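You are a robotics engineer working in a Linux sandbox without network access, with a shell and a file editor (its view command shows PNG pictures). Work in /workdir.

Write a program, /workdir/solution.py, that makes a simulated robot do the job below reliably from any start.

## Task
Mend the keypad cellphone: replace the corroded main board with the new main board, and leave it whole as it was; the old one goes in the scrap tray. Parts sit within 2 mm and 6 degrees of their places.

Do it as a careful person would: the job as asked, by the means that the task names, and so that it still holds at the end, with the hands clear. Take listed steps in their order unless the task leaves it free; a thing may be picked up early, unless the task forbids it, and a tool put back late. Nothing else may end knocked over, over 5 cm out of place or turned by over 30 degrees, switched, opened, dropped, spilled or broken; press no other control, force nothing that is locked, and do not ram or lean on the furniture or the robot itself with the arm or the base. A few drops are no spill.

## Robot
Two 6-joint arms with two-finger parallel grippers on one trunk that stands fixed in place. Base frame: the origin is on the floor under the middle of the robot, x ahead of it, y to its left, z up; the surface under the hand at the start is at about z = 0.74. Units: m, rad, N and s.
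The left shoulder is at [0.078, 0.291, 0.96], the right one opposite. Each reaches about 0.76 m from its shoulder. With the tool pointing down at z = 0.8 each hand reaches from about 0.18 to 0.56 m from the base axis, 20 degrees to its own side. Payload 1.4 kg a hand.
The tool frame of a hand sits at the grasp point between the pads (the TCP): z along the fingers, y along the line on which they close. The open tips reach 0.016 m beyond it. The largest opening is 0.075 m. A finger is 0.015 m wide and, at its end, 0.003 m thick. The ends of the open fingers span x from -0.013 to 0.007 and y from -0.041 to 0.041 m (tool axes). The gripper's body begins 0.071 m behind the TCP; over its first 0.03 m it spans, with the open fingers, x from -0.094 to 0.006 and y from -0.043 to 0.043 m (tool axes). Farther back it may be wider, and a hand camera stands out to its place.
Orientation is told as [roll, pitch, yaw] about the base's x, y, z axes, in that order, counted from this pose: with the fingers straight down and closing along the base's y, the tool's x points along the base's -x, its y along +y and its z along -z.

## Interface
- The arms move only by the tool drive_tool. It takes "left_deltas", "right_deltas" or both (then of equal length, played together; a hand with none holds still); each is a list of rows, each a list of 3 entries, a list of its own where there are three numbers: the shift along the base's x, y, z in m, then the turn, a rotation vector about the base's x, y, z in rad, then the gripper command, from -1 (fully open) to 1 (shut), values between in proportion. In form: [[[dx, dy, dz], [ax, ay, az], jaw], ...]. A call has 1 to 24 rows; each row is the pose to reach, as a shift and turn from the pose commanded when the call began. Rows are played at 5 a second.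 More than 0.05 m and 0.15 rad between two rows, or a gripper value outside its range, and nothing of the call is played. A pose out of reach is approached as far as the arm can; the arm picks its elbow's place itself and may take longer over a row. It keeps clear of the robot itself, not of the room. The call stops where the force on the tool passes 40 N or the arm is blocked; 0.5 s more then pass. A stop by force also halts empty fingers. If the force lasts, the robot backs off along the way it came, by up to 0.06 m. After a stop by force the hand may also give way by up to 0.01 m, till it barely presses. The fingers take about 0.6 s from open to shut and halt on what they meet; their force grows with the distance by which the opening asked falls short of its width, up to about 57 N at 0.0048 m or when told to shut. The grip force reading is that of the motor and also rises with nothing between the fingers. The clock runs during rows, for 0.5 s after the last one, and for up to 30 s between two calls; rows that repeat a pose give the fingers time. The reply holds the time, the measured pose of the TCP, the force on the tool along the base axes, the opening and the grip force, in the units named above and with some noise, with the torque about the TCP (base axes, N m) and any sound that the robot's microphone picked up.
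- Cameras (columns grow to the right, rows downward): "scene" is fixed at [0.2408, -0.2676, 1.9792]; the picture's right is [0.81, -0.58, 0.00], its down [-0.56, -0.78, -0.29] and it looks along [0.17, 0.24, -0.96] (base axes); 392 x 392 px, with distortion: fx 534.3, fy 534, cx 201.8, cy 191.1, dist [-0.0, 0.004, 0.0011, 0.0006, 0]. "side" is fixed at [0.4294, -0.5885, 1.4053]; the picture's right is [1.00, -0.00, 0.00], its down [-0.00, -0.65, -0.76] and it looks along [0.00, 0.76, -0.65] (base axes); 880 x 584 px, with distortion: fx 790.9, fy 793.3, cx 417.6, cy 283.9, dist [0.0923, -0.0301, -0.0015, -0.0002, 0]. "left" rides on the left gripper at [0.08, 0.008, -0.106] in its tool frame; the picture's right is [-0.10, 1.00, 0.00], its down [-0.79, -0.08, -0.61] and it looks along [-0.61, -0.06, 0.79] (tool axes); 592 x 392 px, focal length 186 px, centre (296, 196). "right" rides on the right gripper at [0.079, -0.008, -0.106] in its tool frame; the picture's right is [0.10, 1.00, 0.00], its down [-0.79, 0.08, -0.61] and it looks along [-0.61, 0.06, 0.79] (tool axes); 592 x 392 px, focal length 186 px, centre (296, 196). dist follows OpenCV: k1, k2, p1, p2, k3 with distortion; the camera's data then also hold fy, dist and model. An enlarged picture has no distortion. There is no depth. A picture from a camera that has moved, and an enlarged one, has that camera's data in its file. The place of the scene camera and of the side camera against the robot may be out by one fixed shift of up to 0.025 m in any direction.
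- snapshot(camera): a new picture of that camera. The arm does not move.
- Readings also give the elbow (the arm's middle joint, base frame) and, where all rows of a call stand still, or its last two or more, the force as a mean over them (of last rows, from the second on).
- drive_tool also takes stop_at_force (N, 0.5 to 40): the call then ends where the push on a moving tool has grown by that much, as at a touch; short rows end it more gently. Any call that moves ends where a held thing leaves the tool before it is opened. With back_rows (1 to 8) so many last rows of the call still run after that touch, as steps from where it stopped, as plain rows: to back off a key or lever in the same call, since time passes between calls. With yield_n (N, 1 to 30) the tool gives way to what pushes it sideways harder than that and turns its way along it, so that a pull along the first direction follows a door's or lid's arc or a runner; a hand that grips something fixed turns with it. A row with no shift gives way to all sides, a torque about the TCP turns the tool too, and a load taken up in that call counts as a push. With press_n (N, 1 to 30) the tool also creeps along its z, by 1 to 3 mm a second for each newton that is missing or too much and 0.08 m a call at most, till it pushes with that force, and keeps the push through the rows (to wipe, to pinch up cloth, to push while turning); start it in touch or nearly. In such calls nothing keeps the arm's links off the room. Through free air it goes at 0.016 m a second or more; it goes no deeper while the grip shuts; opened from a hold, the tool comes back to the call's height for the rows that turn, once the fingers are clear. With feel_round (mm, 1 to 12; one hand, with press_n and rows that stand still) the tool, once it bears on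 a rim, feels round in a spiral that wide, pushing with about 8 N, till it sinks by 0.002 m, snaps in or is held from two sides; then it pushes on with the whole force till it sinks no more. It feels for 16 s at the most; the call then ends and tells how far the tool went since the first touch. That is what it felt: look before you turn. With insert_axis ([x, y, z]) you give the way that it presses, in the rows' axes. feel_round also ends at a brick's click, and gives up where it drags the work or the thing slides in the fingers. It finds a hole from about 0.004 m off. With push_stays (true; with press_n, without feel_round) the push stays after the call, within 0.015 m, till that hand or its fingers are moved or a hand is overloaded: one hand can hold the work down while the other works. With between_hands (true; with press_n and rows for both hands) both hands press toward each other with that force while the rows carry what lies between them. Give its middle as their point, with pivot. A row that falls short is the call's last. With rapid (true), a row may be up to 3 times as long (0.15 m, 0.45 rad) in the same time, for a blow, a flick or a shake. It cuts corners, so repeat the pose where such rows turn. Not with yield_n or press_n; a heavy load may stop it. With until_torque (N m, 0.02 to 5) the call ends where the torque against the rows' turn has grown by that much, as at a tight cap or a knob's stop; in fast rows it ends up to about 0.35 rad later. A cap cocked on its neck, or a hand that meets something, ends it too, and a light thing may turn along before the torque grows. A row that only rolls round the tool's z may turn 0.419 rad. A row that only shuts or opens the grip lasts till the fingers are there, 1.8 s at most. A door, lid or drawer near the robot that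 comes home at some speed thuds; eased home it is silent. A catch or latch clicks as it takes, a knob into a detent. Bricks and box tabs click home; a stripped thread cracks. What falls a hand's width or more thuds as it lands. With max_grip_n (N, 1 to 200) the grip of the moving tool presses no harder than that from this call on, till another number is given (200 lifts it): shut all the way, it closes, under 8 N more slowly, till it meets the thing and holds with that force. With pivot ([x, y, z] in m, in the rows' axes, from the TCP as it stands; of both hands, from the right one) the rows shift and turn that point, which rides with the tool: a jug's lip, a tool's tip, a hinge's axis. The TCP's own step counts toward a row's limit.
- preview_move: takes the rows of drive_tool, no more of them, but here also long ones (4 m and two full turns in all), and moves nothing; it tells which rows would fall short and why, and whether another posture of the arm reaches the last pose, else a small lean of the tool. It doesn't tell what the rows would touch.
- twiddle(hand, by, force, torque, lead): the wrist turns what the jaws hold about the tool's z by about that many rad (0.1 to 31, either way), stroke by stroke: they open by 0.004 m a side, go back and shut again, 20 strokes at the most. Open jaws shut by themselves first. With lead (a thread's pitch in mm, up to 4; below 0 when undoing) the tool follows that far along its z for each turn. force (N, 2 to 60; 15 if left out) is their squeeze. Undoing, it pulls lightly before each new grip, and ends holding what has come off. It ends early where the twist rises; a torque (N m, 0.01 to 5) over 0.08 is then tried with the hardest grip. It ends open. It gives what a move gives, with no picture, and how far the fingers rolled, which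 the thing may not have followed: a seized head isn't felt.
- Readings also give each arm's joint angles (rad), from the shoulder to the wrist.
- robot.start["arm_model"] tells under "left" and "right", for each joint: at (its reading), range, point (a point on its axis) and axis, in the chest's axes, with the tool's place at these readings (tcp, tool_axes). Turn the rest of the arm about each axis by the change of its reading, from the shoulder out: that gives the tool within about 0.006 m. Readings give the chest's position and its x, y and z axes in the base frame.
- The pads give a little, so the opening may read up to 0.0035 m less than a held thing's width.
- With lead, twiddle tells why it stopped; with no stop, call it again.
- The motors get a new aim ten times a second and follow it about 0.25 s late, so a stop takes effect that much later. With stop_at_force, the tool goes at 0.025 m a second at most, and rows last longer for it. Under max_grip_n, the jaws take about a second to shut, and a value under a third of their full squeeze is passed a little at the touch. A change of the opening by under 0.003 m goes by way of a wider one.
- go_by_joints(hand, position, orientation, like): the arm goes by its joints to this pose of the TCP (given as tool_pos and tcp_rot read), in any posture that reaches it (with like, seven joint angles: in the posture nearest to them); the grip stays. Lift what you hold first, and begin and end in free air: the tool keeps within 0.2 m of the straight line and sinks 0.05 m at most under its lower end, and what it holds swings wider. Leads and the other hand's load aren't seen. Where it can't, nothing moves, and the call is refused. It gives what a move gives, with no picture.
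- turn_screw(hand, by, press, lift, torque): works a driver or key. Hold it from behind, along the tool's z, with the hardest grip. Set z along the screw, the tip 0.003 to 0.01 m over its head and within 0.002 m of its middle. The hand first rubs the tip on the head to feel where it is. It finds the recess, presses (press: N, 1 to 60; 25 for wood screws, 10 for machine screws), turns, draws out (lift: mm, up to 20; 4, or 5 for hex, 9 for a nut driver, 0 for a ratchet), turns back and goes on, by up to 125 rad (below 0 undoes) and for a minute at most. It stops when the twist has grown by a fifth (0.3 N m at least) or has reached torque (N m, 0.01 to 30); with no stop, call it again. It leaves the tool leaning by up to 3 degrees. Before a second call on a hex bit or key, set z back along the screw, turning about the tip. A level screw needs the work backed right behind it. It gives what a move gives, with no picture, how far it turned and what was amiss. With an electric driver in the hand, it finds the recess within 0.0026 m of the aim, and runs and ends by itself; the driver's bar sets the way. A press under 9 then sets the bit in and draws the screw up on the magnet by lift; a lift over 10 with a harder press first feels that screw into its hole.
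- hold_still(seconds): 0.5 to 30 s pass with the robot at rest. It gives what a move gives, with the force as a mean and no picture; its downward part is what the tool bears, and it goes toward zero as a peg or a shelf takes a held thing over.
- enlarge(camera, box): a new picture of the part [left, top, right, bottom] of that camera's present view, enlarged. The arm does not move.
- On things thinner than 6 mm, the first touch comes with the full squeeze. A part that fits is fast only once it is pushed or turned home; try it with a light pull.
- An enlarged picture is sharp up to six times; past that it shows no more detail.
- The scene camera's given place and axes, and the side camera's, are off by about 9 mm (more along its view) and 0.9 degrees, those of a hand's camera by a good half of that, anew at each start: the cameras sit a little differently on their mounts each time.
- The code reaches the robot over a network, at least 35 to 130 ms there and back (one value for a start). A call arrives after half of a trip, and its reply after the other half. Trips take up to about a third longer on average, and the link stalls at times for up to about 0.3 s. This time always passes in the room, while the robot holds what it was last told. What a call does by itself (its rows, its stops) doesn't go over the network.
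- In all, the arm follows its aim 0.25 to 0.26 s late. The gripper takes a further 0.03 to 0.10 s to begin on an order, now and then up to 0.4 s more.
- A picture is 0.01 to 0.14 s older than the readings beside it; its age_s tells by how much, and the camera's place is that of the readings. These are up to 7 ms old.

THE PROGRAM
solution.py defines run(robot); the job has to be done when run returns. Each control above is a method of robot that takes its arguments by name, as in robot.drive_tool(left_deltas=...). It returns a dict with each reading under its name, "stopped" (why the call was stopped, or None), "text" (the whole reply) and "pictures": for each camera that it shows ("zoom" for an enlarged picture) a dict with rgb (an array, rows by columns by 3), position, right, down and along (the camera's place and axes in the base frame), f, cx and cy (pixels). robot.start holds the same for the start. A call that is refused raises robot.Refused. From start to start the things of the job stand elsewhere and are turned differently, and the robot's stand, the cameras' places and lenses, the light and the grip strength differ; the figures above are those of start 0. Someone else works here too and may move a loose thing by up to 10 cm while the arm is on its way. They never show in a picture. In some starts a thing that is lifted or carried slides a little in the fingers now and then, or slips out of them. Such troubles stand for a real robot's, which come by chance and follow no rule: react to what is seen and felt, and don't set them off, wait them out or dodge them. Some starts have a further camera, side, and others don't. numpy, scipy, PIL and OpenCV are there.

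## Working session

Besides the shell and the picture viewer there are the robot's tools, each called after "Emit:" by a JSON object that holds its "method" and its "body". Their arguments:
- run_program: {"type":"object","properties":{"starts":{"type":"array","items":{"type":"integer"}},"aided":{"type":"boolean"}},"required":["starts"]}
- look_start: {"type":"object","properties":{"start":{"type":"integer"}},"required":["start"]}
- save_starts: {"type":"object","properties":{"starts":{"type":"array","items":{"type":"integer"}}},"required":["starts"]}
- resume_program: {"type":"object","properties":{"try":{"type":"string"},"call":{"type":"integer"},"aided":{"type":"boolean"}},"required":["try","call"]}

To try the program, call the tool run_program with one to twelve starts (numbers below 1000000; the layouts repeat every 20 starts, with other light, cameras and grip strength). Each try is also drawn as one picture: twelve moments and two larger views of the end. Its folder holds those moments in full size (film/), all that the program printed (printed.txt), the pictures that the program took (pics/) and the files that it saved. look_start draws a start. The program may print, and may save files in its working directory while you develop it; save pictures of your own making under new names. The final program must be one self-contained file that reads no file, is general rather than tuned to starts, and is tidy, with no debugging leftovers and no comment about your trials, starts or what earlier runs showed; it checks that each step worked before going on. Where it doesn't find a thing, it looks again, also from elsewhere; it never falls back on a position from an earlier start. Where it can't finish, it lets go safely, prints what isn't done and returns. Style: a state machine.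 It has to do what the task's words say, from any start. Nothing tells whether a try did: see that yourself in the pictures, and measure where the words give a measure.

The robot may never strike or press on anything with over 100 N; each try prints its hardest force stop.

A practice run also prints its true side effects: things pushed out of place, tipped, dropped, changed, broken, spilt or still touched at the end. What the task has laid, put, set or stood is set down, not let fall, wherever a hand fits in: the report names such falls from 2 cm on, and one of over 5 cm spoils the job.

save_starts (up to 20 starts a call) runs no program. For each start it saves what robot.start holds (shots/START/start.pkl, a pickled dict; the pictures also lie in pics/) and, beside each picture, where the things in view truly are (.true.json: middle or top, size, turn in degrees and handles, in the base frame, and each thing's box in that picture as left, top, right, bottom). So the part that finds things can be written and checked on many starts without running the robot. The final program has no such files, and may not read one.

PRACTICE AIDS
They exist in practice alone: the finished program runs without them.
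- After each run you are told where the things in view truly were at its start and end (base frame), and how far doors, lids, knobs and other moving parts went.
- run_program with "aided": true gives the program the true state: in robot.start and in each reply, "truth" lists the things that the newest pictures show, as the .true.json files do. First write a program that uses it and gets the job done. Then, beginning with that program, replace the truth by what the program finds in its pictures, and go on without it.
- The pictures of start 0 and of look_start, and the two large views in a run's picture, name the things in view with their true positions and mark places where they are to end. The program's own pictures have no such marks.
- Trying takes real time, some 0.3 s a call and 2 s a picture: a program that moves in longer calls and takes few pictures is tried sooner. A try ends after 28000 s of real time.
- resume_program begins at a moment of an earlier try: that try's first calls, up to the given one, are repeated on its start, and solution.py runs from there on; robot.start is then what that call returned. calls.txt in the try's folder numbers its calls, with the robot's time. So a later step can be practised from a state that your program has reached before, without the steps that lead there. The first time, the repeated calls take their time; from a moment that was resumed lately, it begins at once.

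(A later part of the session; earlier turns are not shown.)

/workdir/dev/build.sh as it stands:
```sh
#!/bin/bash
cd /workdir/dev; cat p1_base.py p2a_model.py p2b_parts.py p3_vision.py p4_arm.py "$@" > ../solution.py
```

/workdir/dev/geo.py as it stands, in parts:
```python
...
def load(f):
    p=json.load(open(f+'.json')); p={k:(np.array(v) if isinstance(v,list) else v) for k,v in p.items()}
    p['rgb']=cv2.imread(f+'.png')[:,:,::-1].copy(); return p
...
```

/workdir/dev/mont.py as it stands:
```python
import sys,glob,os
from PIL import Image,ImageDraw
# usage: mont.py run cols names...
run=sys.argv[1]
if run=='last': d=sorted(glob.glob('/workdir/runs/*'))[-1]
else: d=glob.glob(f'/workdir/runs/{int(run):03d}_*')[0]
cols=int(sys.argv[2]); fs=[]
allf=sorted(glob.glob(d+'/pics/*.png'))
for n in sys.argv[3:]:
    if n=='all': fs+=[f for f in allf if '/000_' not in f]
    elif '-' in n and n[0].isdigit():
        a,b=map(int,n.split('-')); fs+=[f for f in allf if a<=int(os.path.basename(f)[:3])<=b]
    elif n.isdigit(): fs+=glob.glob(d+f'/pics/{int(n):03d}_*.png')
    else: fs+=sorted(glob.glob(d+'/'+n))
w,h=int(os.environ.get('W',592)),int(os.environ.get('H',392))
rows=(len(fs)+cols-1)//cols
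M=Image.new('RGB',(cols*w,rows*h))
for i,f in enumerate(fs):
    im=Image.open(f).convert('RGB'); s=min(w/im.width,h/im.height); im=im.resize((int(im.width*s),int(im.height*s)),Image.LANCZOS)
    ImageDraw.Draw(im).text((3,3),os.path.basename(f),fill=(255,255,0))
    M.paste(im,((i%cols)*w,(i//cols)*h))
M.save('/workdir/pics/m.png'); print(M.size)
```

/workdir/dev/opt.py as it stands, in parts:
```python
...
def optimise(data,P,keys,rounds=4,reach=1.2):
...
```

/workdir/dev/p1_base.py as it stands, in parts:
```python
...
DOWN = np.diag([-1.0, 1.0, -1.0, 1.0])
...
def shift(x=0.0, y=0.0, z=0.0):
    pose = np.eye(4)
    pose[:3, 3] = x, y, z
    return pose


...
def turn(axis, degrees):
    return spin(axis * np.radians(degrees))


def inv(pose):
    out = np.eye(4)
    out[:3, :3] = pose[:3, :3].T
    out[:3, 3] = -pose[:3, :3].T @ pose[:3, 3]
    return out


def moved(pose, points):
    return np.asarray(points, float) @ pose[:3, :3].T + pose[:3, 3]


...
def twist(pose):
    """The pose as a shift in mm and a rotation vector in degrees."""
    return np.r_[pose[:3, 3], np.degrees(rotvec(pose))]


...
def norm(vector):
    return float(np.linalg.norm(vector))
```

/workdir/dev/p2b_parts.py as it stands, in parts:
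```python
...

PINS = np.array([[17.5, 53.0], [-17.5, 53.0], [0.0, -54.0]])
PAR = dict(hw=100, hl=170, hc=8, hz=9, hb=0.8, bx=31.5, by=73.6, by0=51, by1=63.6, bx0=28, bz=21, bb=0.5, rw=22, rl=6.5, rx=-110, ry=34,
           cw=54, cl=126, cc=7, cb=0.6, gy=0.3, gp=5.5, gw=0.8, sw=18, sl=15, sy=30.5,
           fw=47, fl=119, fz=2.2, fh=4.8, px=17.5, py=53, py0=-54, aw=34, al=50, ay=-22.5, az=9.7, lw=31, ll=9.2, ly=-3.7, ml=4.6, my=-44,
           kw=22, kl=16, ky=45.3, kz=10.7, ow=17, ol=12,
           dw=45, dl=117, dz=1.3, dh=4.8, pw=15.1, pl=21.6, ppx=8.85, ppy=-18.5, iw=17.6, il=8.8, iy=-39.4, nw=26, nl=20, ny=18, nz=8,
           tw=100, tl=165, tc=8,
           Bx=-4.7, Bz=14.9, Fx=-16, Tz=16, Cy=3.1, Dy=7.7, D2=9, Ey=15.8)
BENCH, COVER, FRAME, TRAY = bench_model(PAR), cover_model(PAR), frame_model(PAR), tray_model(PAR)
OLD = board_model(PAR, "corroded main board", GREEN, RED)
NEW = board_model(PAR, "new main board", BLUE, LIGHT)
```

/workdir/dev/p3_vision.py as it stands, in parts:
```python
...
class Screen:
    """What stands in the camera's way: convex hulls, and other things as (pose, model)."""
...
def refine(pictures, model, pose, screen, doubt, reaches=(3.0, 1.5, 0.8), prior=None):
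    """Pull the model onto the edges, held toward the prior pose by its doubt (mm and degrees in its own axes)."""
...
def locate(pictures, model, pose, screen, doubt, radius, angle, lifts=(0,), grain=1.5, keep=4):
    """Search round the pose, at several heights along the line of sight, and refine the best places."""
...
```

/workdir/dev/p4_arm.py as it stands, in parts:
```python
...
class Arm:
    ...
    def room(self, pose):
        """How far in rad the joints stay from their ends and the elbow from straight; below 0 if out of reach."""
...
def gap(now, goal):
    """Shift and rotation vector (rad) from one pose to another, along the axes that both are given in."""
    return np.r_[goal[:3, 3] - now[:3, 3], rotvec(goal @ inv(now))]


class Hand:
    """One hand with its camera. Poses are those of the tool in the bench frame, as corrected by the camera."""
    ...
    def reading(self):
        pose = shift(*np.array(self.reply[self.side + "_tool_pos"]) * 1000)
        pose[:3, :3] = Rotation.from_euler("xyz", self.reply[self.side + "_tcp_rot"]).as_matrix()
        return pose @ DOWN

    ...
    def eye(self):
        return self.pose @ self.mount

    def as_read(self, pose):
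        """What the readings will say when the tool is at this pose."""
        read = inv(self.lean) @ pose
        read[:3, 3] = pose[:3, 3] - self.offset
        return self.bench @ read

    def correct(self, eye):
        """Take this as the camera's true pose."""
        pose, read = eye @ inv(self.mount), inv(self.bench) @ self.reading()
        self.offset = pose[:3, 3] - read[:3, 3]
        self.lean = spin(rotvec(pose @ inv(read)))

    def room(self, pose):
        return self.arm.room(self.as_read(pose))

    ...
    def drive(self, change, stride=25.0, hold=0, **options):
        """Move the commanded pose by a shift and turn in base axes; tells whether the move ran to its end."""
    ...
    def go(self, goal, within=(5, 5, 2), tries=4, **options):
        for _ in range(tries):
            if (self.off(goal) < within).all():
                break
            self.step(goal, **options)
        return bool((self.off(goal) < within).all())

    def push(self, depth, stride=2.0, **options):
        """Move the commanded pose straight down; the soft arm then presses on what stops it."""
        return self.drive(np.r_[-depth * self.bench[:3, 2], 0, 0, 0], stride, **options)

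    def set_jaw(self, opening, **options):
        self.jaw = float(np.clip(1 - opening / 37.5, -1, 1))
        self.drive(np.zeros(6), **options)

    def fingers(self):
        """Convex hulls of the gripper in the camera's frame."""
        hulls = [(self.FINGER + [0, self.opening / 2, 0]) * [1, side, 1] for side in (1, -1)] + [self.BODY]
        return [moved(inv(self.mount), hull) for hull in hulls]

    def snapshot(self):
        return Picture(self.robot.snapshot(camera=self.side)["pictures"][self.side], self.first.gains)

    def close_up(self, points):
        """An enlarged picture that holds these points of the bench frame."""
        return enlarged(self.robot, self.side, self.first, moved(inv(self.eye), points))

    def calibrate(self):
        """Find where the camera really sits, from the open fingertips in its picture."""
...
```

View /workdir/pics/m.png

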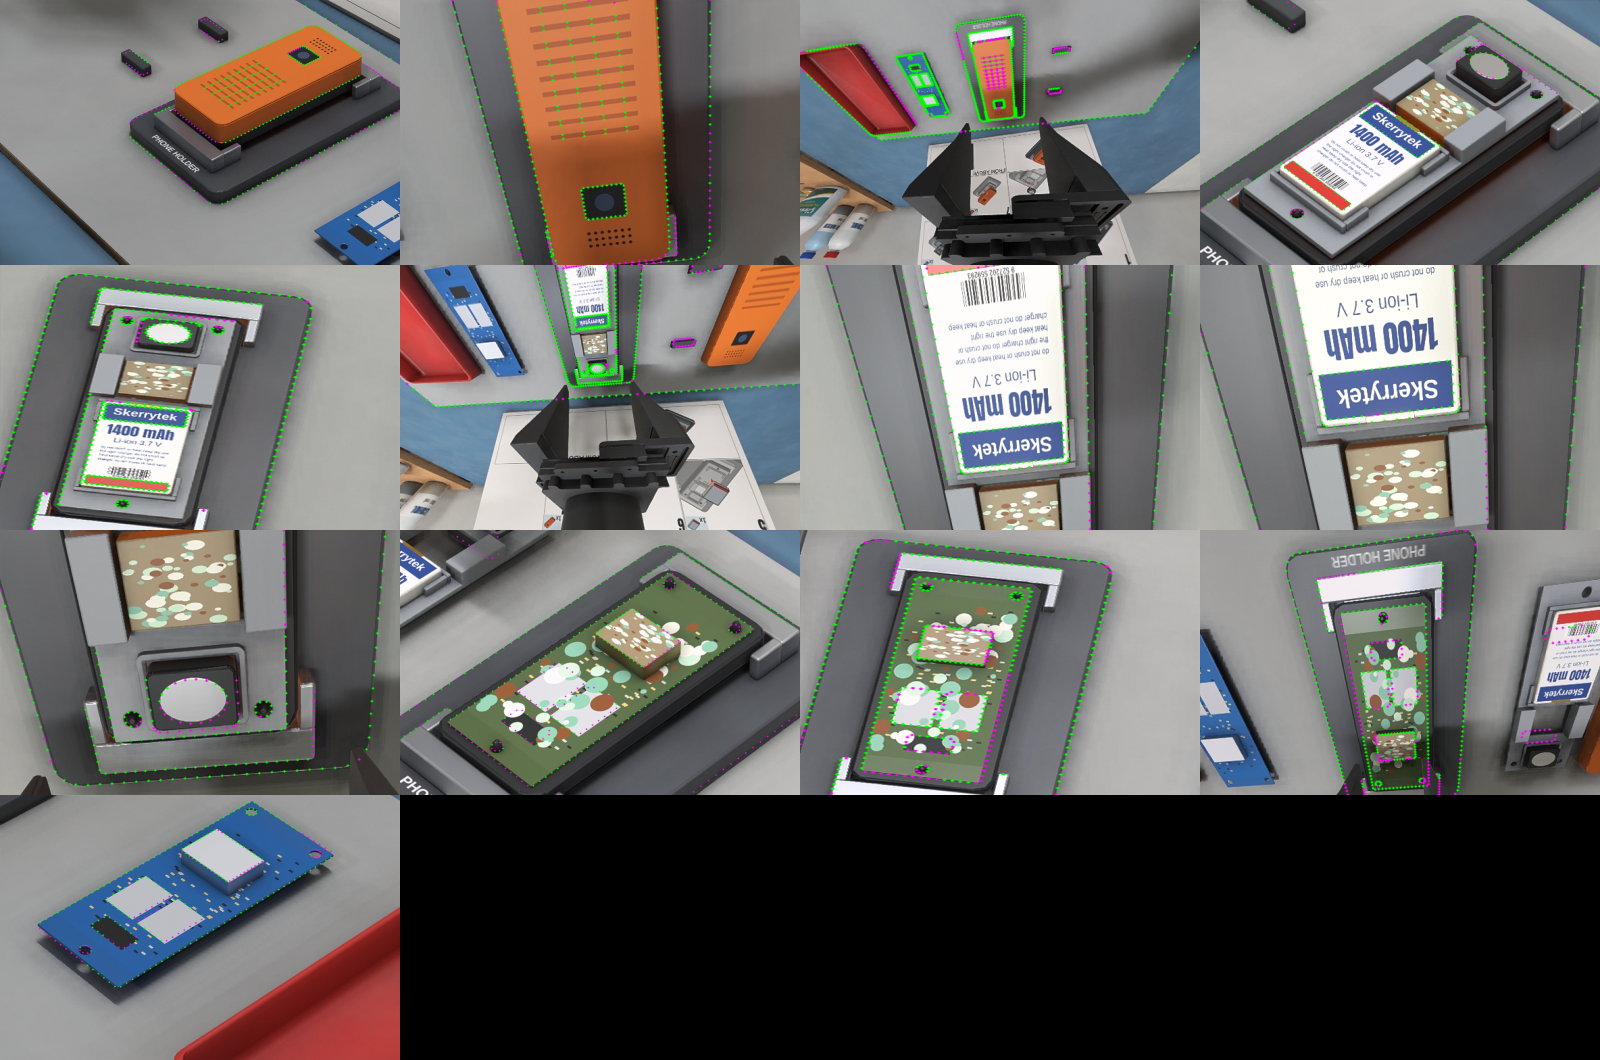

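```bash
cd /workdir/dev; cat > a3.py <<'E'
from opt import *
data=pickle.load(open('data.pkl','rb'))
P=dict(PAR)
fixed='hw hl cw cl fw fl dw dl dz nz tw tl tc Bx Bz Fx Tz Cy Dy D2 Ey by1 bx0 rx'.split()
keys=[k for k in P if k not in fixed]
P=optimise(data,P,keys,6)
pickle.dump((P,data),open('P.pkl','wb'))
E
time python3 a3.py
```

```text
0 [0.75 0.9  0.8  0.8  0.92 0.91 0.97 0.93 0.72 0.62 0.73 0.69 0.72]
1 [0.91 0.92 0.84 0.94 0.98 0.93 0.96 0.93 0.86 0.74 0.83 0.71 0.82]
2 [0.95 0.92 0.85 0.94 0.98 0.94 0.96 0.93 0.87 0.74 0.84 0.73 0.86]
3 [0.95 0.91 0.85 0.94 0.98 0.94 0.96 0.93 0.88 0.74 0.84 0.71 0.85]
4 [0.95 0.92 0.85 0.94 0.98 0.94 0.96 0.93 0.88 0.73 0.83 0.7  0.84]
5 [0.95 0.92 0.85 0.94 0.98 0.94 0.96 0.93 0.88 0.74 0.83 0.7  0.84]
hc=7.24(0.34) hz=8.74(0.21) hb=-0.55(0.31) bx=31.42(0.10) by=73.60(0.11) by0=51.14(0.23) bz=20.61(0.61) bb=-0.78(1.01) rw=22.88(0.77) rl=7.71(0.20) ry=34.98(0.11) cc=6.67(0.53) cb=0.51(0.19) gy=-0.48(0.16) gp=5.52(0.02) gw=0.91(0.05) sw=18.28(0.23) sl=15.28(0.23) sy=30.12(0.16) fz=2.73(0.15) fh=5.13(0.15) px=17.61(0.09) py=53.05(0.10) py0=-55.01(0.15) aw=33.89(0.12) al=50.17(0.56) ay=-23.28(0.31) az=9.81(0.20) lw=30.95(0.16) ll=9.39(0.09) ly=-4.36(0.16) ml=4.68(0.15) my=-44.73(0.19) kw=22.42(0.23) kl=15.68(0.28) ky=45.03(0.17) kz=10.58(0.24) ow=16.72(0.25) ol=12.07(0.23) dh=5.10(0.15) pw=15.23(0.14) pl=21.73(0.16) ppx=8.91(0.07) ppy=-18.81(0.10) iw=17.98(0.32) il=9.05(0.19) iy=-40.03(0.11) nw=26.30(0.17) nl=20.20(0.14) ny=18.10(0.09)
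real	0m17.603s
user	0m19.379s
sys	0m0.328s
```

```bash
cd /workdir/dev; python3 - <<'E'
import re
s=open('p2b_parts.py').read()
i=s.index('PINS = np.array'); j=s.index('BENCH, COVER')
s=s[:i]+'''PINS = np.array([[17.5, 53.0], [-17.5, 53.0], [0.0, -55.0]])
PAR = dict(hw=100.6, hl=170.6, hc=7.5, hz=8.8, hb=0.0, bx=31.5, by=73.6, by0=51, by1=63.6, bx0=28, bz=21, bb=0.0, rw=22.5, rl=8, rx=-110, ry=35,
           cw=54, cl=126, cc=6.7, cb=0.5, gy=-0.5, gp=5.5, gw=0.9, sw=18.2, sl=15.2, sy=30.1,
           fw=47, fl=119, fz=2.7, fh=5.1, px=17.5, py=53, py0=-55, aw=34, al=50, ay=-23.2, az=9.8, lw=31, ll=9.4, ly=-4.3, ml=4.7, my=-44.7,
           kw=22.3, kl=16, ky=45, kz=10.6, ow=16.7, ol=12,
           dw=45, dl=117, dz=1.3, dh=5.1, pw=15.2, pl=21.7, ppx=8.9, ppy=-18.8, iw=18, il=9, iy=-40, nw=26.2, nl=20.2, ny=18, nz=8,
           tw=100, tl=165, tc=8,
           Bx=-4.7, Bz=14.9, Fx=-16, Tz=16, Cy=3.1, Dy=7.7, D2=9, Ey=15.8)
'''+s[j:]
open('p2b_parts.py','w').write(s)
E
cat > e11.py <<'E'

KAPPA = 0.5
np.set_printoptions(precision=2,suppress=True,linewidth=200)
TIP = np.array([[4.7, 0, 16], [-4.7, 0, 14.9]])
def grasp(handle, yaw, pitch):
    pose = turn(Z, yaw) @ turn(Y, -pitch) @ DOWN
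    tip = moved(pose, TIP)
    pose[:3, 3] = np.array(handle) - [*tip.mean(axis=0)[:2], tip[:, 2].min()]
    return pose
def corners(model, pose, margin=8):
    w,l,h=model.size
    return moved(pose, [[x*(w/2+margin), y*(l/2+margin), z*h] for x in (1,-1) for y in (1,-1) for z in (0,1)])
SEAT={COVER:shift(z=24),FRAME:shift(z=25.3),OLD:shift(z=24),NEW:shift(z=24)}
class J:
    def __init__(s,robot):
        s.where={COVER:SEAT[COVER],NEW:shift(135,0,8),TRAY:shift(255)}; s.held=None
    def screen(s,h,but):
        e=inv(h.eye)
        if s.held: s.where[s.held]=h.pose@s.grip
        return Screen(h.fingers(),[(e@p,m) for m,p in s.where.items() if m is not but])
    def look(s,h,part,first=False,tag=''):
        pics=[h.snapshot()] if first else []
        if first:
            f=locate(pics,BENCH,inv(h.eye),s.screen(h,None),(12,12,12,3,3,3),35,6,lifts=(-15,0,15)); h.correct(inv(f.pose))
        pics=[h.close_up(corners(BENCH,np.eye(4),3))]
        g=inv(h.eye)
        f=refine(pics,BENCH,g,s.screen(h,None),(3,3,3,1,1,1)); h.correct(inv(f.pose))
        sc=s.screen(h,part)
        p=refine(pics,part,inv(h.eye)@s.where[part],sc,(3,3,3,2,2,2))
        s.where[part]=h.eye@p.pose
        if s.held is part: s.grip=inv(h.pose)@s.where[part]
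        print(tag,f'b {f.support:.2f}/{f.count}',twist(inv(g)@f.pose)[:3],f'p {p.support:.2f}/{p.count}',twist(inv(SEAT[part])@s.where[part]),'F',h.reply['left_contact_force'])
def say(h): print('   >',[x for x in h.reply['text'].split('\n') if not x.startswith(('left_','right_','time_s','chest')) and 'allow a turn' not in x], h.reply['time_s'], round(h.opening,1))
def settle(h,g,tol=0.6,n=8):
    s=''
    for i in range(n):
        e=gap(h.reading(),h.as_read(g)); s+=f'{norm(e[:2]):.1f}/{-e[2]:+.1f}/{np.degrees(norm(e[3:])):.1f} '
        if norm(e[:2])<tol and abs(e[2])<1.5 and norm(e[3:])<0.01: break
        h.drive(e*(1 if i==0 else 0.8))
    print('   settle',s)
def run(robot):
    t={x['name']:x for x in robot.start['truth']}['front shell']['centre']
    L,R=Hand(robot,'left'),Hand(robot,'right')
    R.go(shift(270,-300,990)@DOWN,tries=1)
    for h in (L,R): h.bench=shift(t[0]*1000,t[1]*1000,748)@turn(Z,-45)
    j=J(robot); g=SEAT[COVER]@grasp((0,0,3.5),90,10)
    L.go(shift(z=50)@g,tries=2); print(L.calibrate(),L.room(g))
    j.look(L,COVER,True,'high')
    settle(L,shift(z=16)@g); j.look(L,COVER,tag='hover')
    settle(L,g); j.look(L,COVER,tag='at')
    L.set_jaw(0,max_grip_n=30); say(L); j.look(L,COVER,tag='shut')
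    j.held=COVER; j.grip=inv(L.pose)@j.where[COVER]
    for off,opt in (((0,0),dict(press_n=8)),((2.5,0),dict(press_n=20,feel_round=4)),((0,3),dict(press_n=20,feel_round=4))):
        L.push(-30,stride=6); say(L); j.look(L,COVER,tag='lifted')
        for k in range(2):
            settle(L,shift(*off,15)@SEAT[COVER]@inv(j.grip)); j.look(L,COVER,tag='over')
        L.push(18,stride=3); say(L); j.look(L,COVER,tag='down')
        for o in ([opt] if 'feel_round' in opt else [dict(press_n=n) for n in (6,12,20)]):
            L.drive(np.zeros(6),hold=14,insert_axis=[0,0,-1],**o); say(L); j.look(L,COVER,tag=str(o))
E
./build.sh e11.py
```

```text
(no output)
```

Emit:
{"method": "run_program", "body": {"starts": [12], "aided": true}}

```text
start 12: the program ran to its end; ended at 90 s after 75 calls; force stops 0; side effects: kp cover is still touched; picture: runs/014_start12/film.png
truly, at the start (base frame, m): new main board middle [0.598, -0.015, 0.76], turned -45.0 degrees; front shell middle [0.503, 0.08, 0.771], turned -45.0 degrees; orange back cover middle [0.503, 0.08, 0.78], turned -45.0 degrees; scrap top [0.683, -0.1, 0.752], turned -45.0 degrees; phone holder middle [0.503, 0.08, 0.758], turned -45.0 degrees; repair board middle [0.489, 0.066, 0.748], turned -45.0 degrees; repair leaflet middle [0.671, 0.249, 0.873], turned -42.0 degrees; scrap tray middle [0.683, -0.1, 0.76], turned -45.0 degrees
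truly, at the end (base frame, m): new main board middle [0.598, -0.015, 0.76], turned -45.0 degrees; front shell middle [0.503, 0.08, 0.771], turned -45.0 degrees; inner frame middle [0.503, 0.08, 0.778], turned -45.0 degrees; orange back cover middle [0.506, 0.083, 0.782], turned -45.0 degrees; scrap top [0.683, -0.1, 0.752], turned -45.0 degrees; phone holder middle [0.503, 0.08, 0.758], turned -45.0 degrees; repair board middle [0.489, 0.066, 0.748], turned -45.0 degrees; repair leaflet middle [0.671, 0.249, 0.873], turned -42.0 degrees; scrap tray middle [0.683, -0.1, 0.76], turned -45.0 degrees
-2.0/0.2 0.6/-1.2/0.2 0.5/-2.2/0.2 0.6/-2.0/0.2 1.5/-1.9/0.4 0.3/+0.9/0.1 
over b 0.91/110 [0.42 0.29 1.22] p 0.89/139 [-0.13 -0.06 14.7  -0.02  0.16 -0.02] F [1.4, -0.1, -1.4]
   > [] 29.0 53.7
down b 0.90/104 [-0.29  0.12 -0.48] p 0.86/146 [ 0.79  0.07  5.1   0.09 -0.29 -0.06] F [-0.6, 0.1, 0.0]
   > ['heard: snap'] 32.8 53.7
{'press_n': 6} b 0.88/100 [ 0.37  0.31 -0.91] p 0.89/155 [-0.03 -0.95  0.85 -0.05 -0.08 -0.12] F [1.2, -1.1, 7.0]
   > [] 36.4 53.7
{'press_n': 12} b 0.87/99 [ 0.05 -0.49 -1.07] p 0.88/156 [-0.01 -0.96  0.84 -0.03 -0.1  -0.11] F [1.4, -1.2, 12.4]
   > [] 40.2 53.7
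{'press_n': 20} b 0.92/107 [ 0.15 -0.17 -1.51] p 0.90/158 [-0.08 -0.33  0.75 -0.06 -0.28 -0.09] F [-2.6, 1.4, 19.5]
   > [] 41.9 53.7
lifted b 0.93/108 [-0.04 -0.13  2.01] p 0.89/153 [-0.09 -0.33  0.8  -0.12 -0.11 -0.09] F [-0.2, -0.1, 10.2]
   settle 2.6/-14.2/0.2 2.7/-13.8/0.5 2.6/-12.7/0.5 1.6/-8.9/0.8 1.2/-6.7/0.8 0.7/-4.1/0.5 3.8/+1.3/0.9 4.3/+1.5/1.3 
over b 0.92/110 [ 0.04 -0.74  1.81] p 0.85/123 [ 3.62  1.3  16.79  0.52 -0.53  0.07] F [-2.6, 0.8, 0.8]
   settle 1.5/+1.8/0.8 1.4/+3.9/0.5 1.4/+1.3/0.3 1.5/-0.7/0.3 0.1/-0.6/0.2 
over b 0.88/107 [-0.03  0.44 -0.27] p 0.88/142 [ 2.57 -0.41 14.63 -0.11  0.26  0.03] F [-2.4, 2.2, -0.1]
   > [] 53.5 53.9
down b 0.90/110 [ 0.17  0.05 -0.82] p 0.89/145 [ 4.11  0.03 11.2   0.06 -0.07  0.06] F [-0.9, 0.2, 4.7]
   > ['the left tool went since the first touch: [-0.0001, -0.0002, 0.0014]'] 70.6 53.9
{'press_n': 20, 'feel_round': 4} b 0.86/91 [ 0.38 -1.89 -0.86] p 0.90/138 [ 5.22 -0.02 12.76  2.3  -3.91 -0.34] F [0.8, 0.1, 10.5]
   > [] 72.4 53.9
lifted b 0.93/104 [ 0.16 -0.41  1.6 ] p 0.88/143 [-9.47 -4.96 11.87  0.99 -0.86 -0.02] F [-1.9, 1.1, 0.0]
   settle 12.8/-3.2/1.3 5.3/-4.3/0.8 1.6/-2.8/0.7 1.9/-4.5/0.6 0.5/-0.4/0.3 
over b 0.88/103 [-0.92  3.17  0.15] p 0.91/143 [ 1.28 -0.41 14.48 -0.08  0.08 -0.4 ] F [-1.8, 1.1, -1.1]
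   settle 3.6/-0.5/0.4 0.3/-1.0/0.4 
over b 0.90/103 [-0.04  0.29  0.22] p 0.91/145 [-0.1   2.56 13.77 -0.28  0.15 -0.44] F [-1.2, 0.6, -1.0]
   > [] 78.5 53.9
down b 0.92/102 [ 0.09 -0.05 -0.66] p 0.88/148 [ 0.72  3.37  4.39 -0.14 -0.27 -0.17] F [-1.8, 0.0, 1.8]
   > ['the left tool went since the first touch: [-0.0004, 0.0008, 0.0008]', 'stopped in row 15 (left hand): it sank and bears again, or is held from two sides; the commanded pose is now the measured one'] 90.2 53.9
{'press_n': 20, 'feel_round': 4} b 0.94/104 [ 1.23 -2.05  0.71] p 0.90/154 [-0.77  3.41  3.41 -2.41  0.9  -0.27] F [2.2, -1.1, -0.2]
```

```bash
cd /workdir/runs/014_start12; head -20 printed.txt | cut -c1-220; ls pics | grep png | tr '\n' ' '; cd ../../dev; W=400 H=265 python3 mont.py 14 4 all
```

```text
True 0.19700775192481834
high b 0.91/137 [-0.02  0.27 -0.36] p 1.00/220 [-0.02 -0.74  1.07 -0.24 -0.05 -0.04] F [1.8, 0.3, 0.7]
   settle 4.9/+30.0/3.1 1.0/-1.2/0.4 1.2/+0.2/0.4 0.6/-0.1/0.2 
hover b 0.94/130 [-0.2   1.19  0.78] p 0.98/199 [-0.1  -0.43  0.93 -0.03 -0.18  0.01] F [2.2, -1.5, -0.9]
   settle 1.9/+15.1/0.3 1.7/+3.4/0.8 0.8/+2.6/0.4 1.0/+0.4/0.2 1.2/+0.1/0.3 1.8/-2.8/0.3 1.4/-1.7/0.3 1.1/-0.8/0.4 
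at b 0.93/116 [-0.14  0.22  0.17] p 0.98/198 [-0.09 -0.35  0.79 -0.05 -0.02  0.04] F [0.2, -0.8, -0.2]
   > [] 18.1 53.9
shut b 0.88/104 [ 0.29 -0.92 -0.76] p 0.90/161 [ 0.01 -0.96  0.86 -0.04  0.03 -0.04] F [-7.3, 3.5, 0.6]
   > ['heard: pop'] 19.9 53.7
lifted b 0.94/122 [-0.24  0.05  0.67] p 0.87/115 [-0.67 -0.81 27.44 -0.02 -0.04 -0.06] F [-5.5, 3.5, -1.5]
   settle 1.1/+12.4/0.1 2.2/+7.5/0.9 0.9/+3.6/0.5 0.5/-0.7/0.4 
over b 0.94/115 [-0.41  1.04 -1.31] p 0.88/142 [ 0.29 -0.73 15.58 -0.32  0.16  0.04] F [-10.8, 4.3, -0.1]
   settle 0.7/+0.6/0.4 0.8/-2.0/0.2 0.6/-1.2/0.2 0.5/-2.2/0.2 0.6/-2.0/0.2 1.5/-1.9/0.4 0.3/+0.9/0.1 
over b 0.91/110 [0.42 0.29 1.22] p 0.89/139 [-0.13 -0.06 14.7  -0.02  0.16 -0.02] F [1.4, -0.1, -1.4]
   > [] 29.0 53.7
down b 0.90/104 [-0.29  0.12 -0.48] p 0.86/146 [ 0.79  0.07  5.1   0.09 -0.29 -0.06] F [-0.6, 0.1, 0.0]
   > ['heard: snap'] 32.8 53.7
{'press_n': 6} b 0.88/100 [ 0.37  0.31 -0.91] p 0.89/155 [-0.03 -0.95  0.85 -0.05 -0.08 -0.12] F [1.2, -1.1, 7.0]
   > [] 36.4 53.7
{'press_n': 12} b 0.87/99 [ 0.05 -0.49 -1.07] p 0.88/156 [-0.01 -0.96  0.84 -0.03 -0.1  -0.11] F [1.4, -1.2, 12.4]
000_left.png 000_right.png 000_scene.png 000_side.png 005_zoom.png 006_left.png 007_zoom.png 011_zoom.png 022_zoom.png 024_zoom.png 026_zoom.png 031_zoom.png 039_zoom.png 041_zoom.png 044_zoom.png 046_zoom.png 049_zoom.png 051_zoom.png 061_zoom.png 067_zoom.png 069_zoom.png 072_zoom.png 074_zoom.png 079_zoom.png 082_zoom.png 084_zoom.png 087_zoom.png (1600, 1590)
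```

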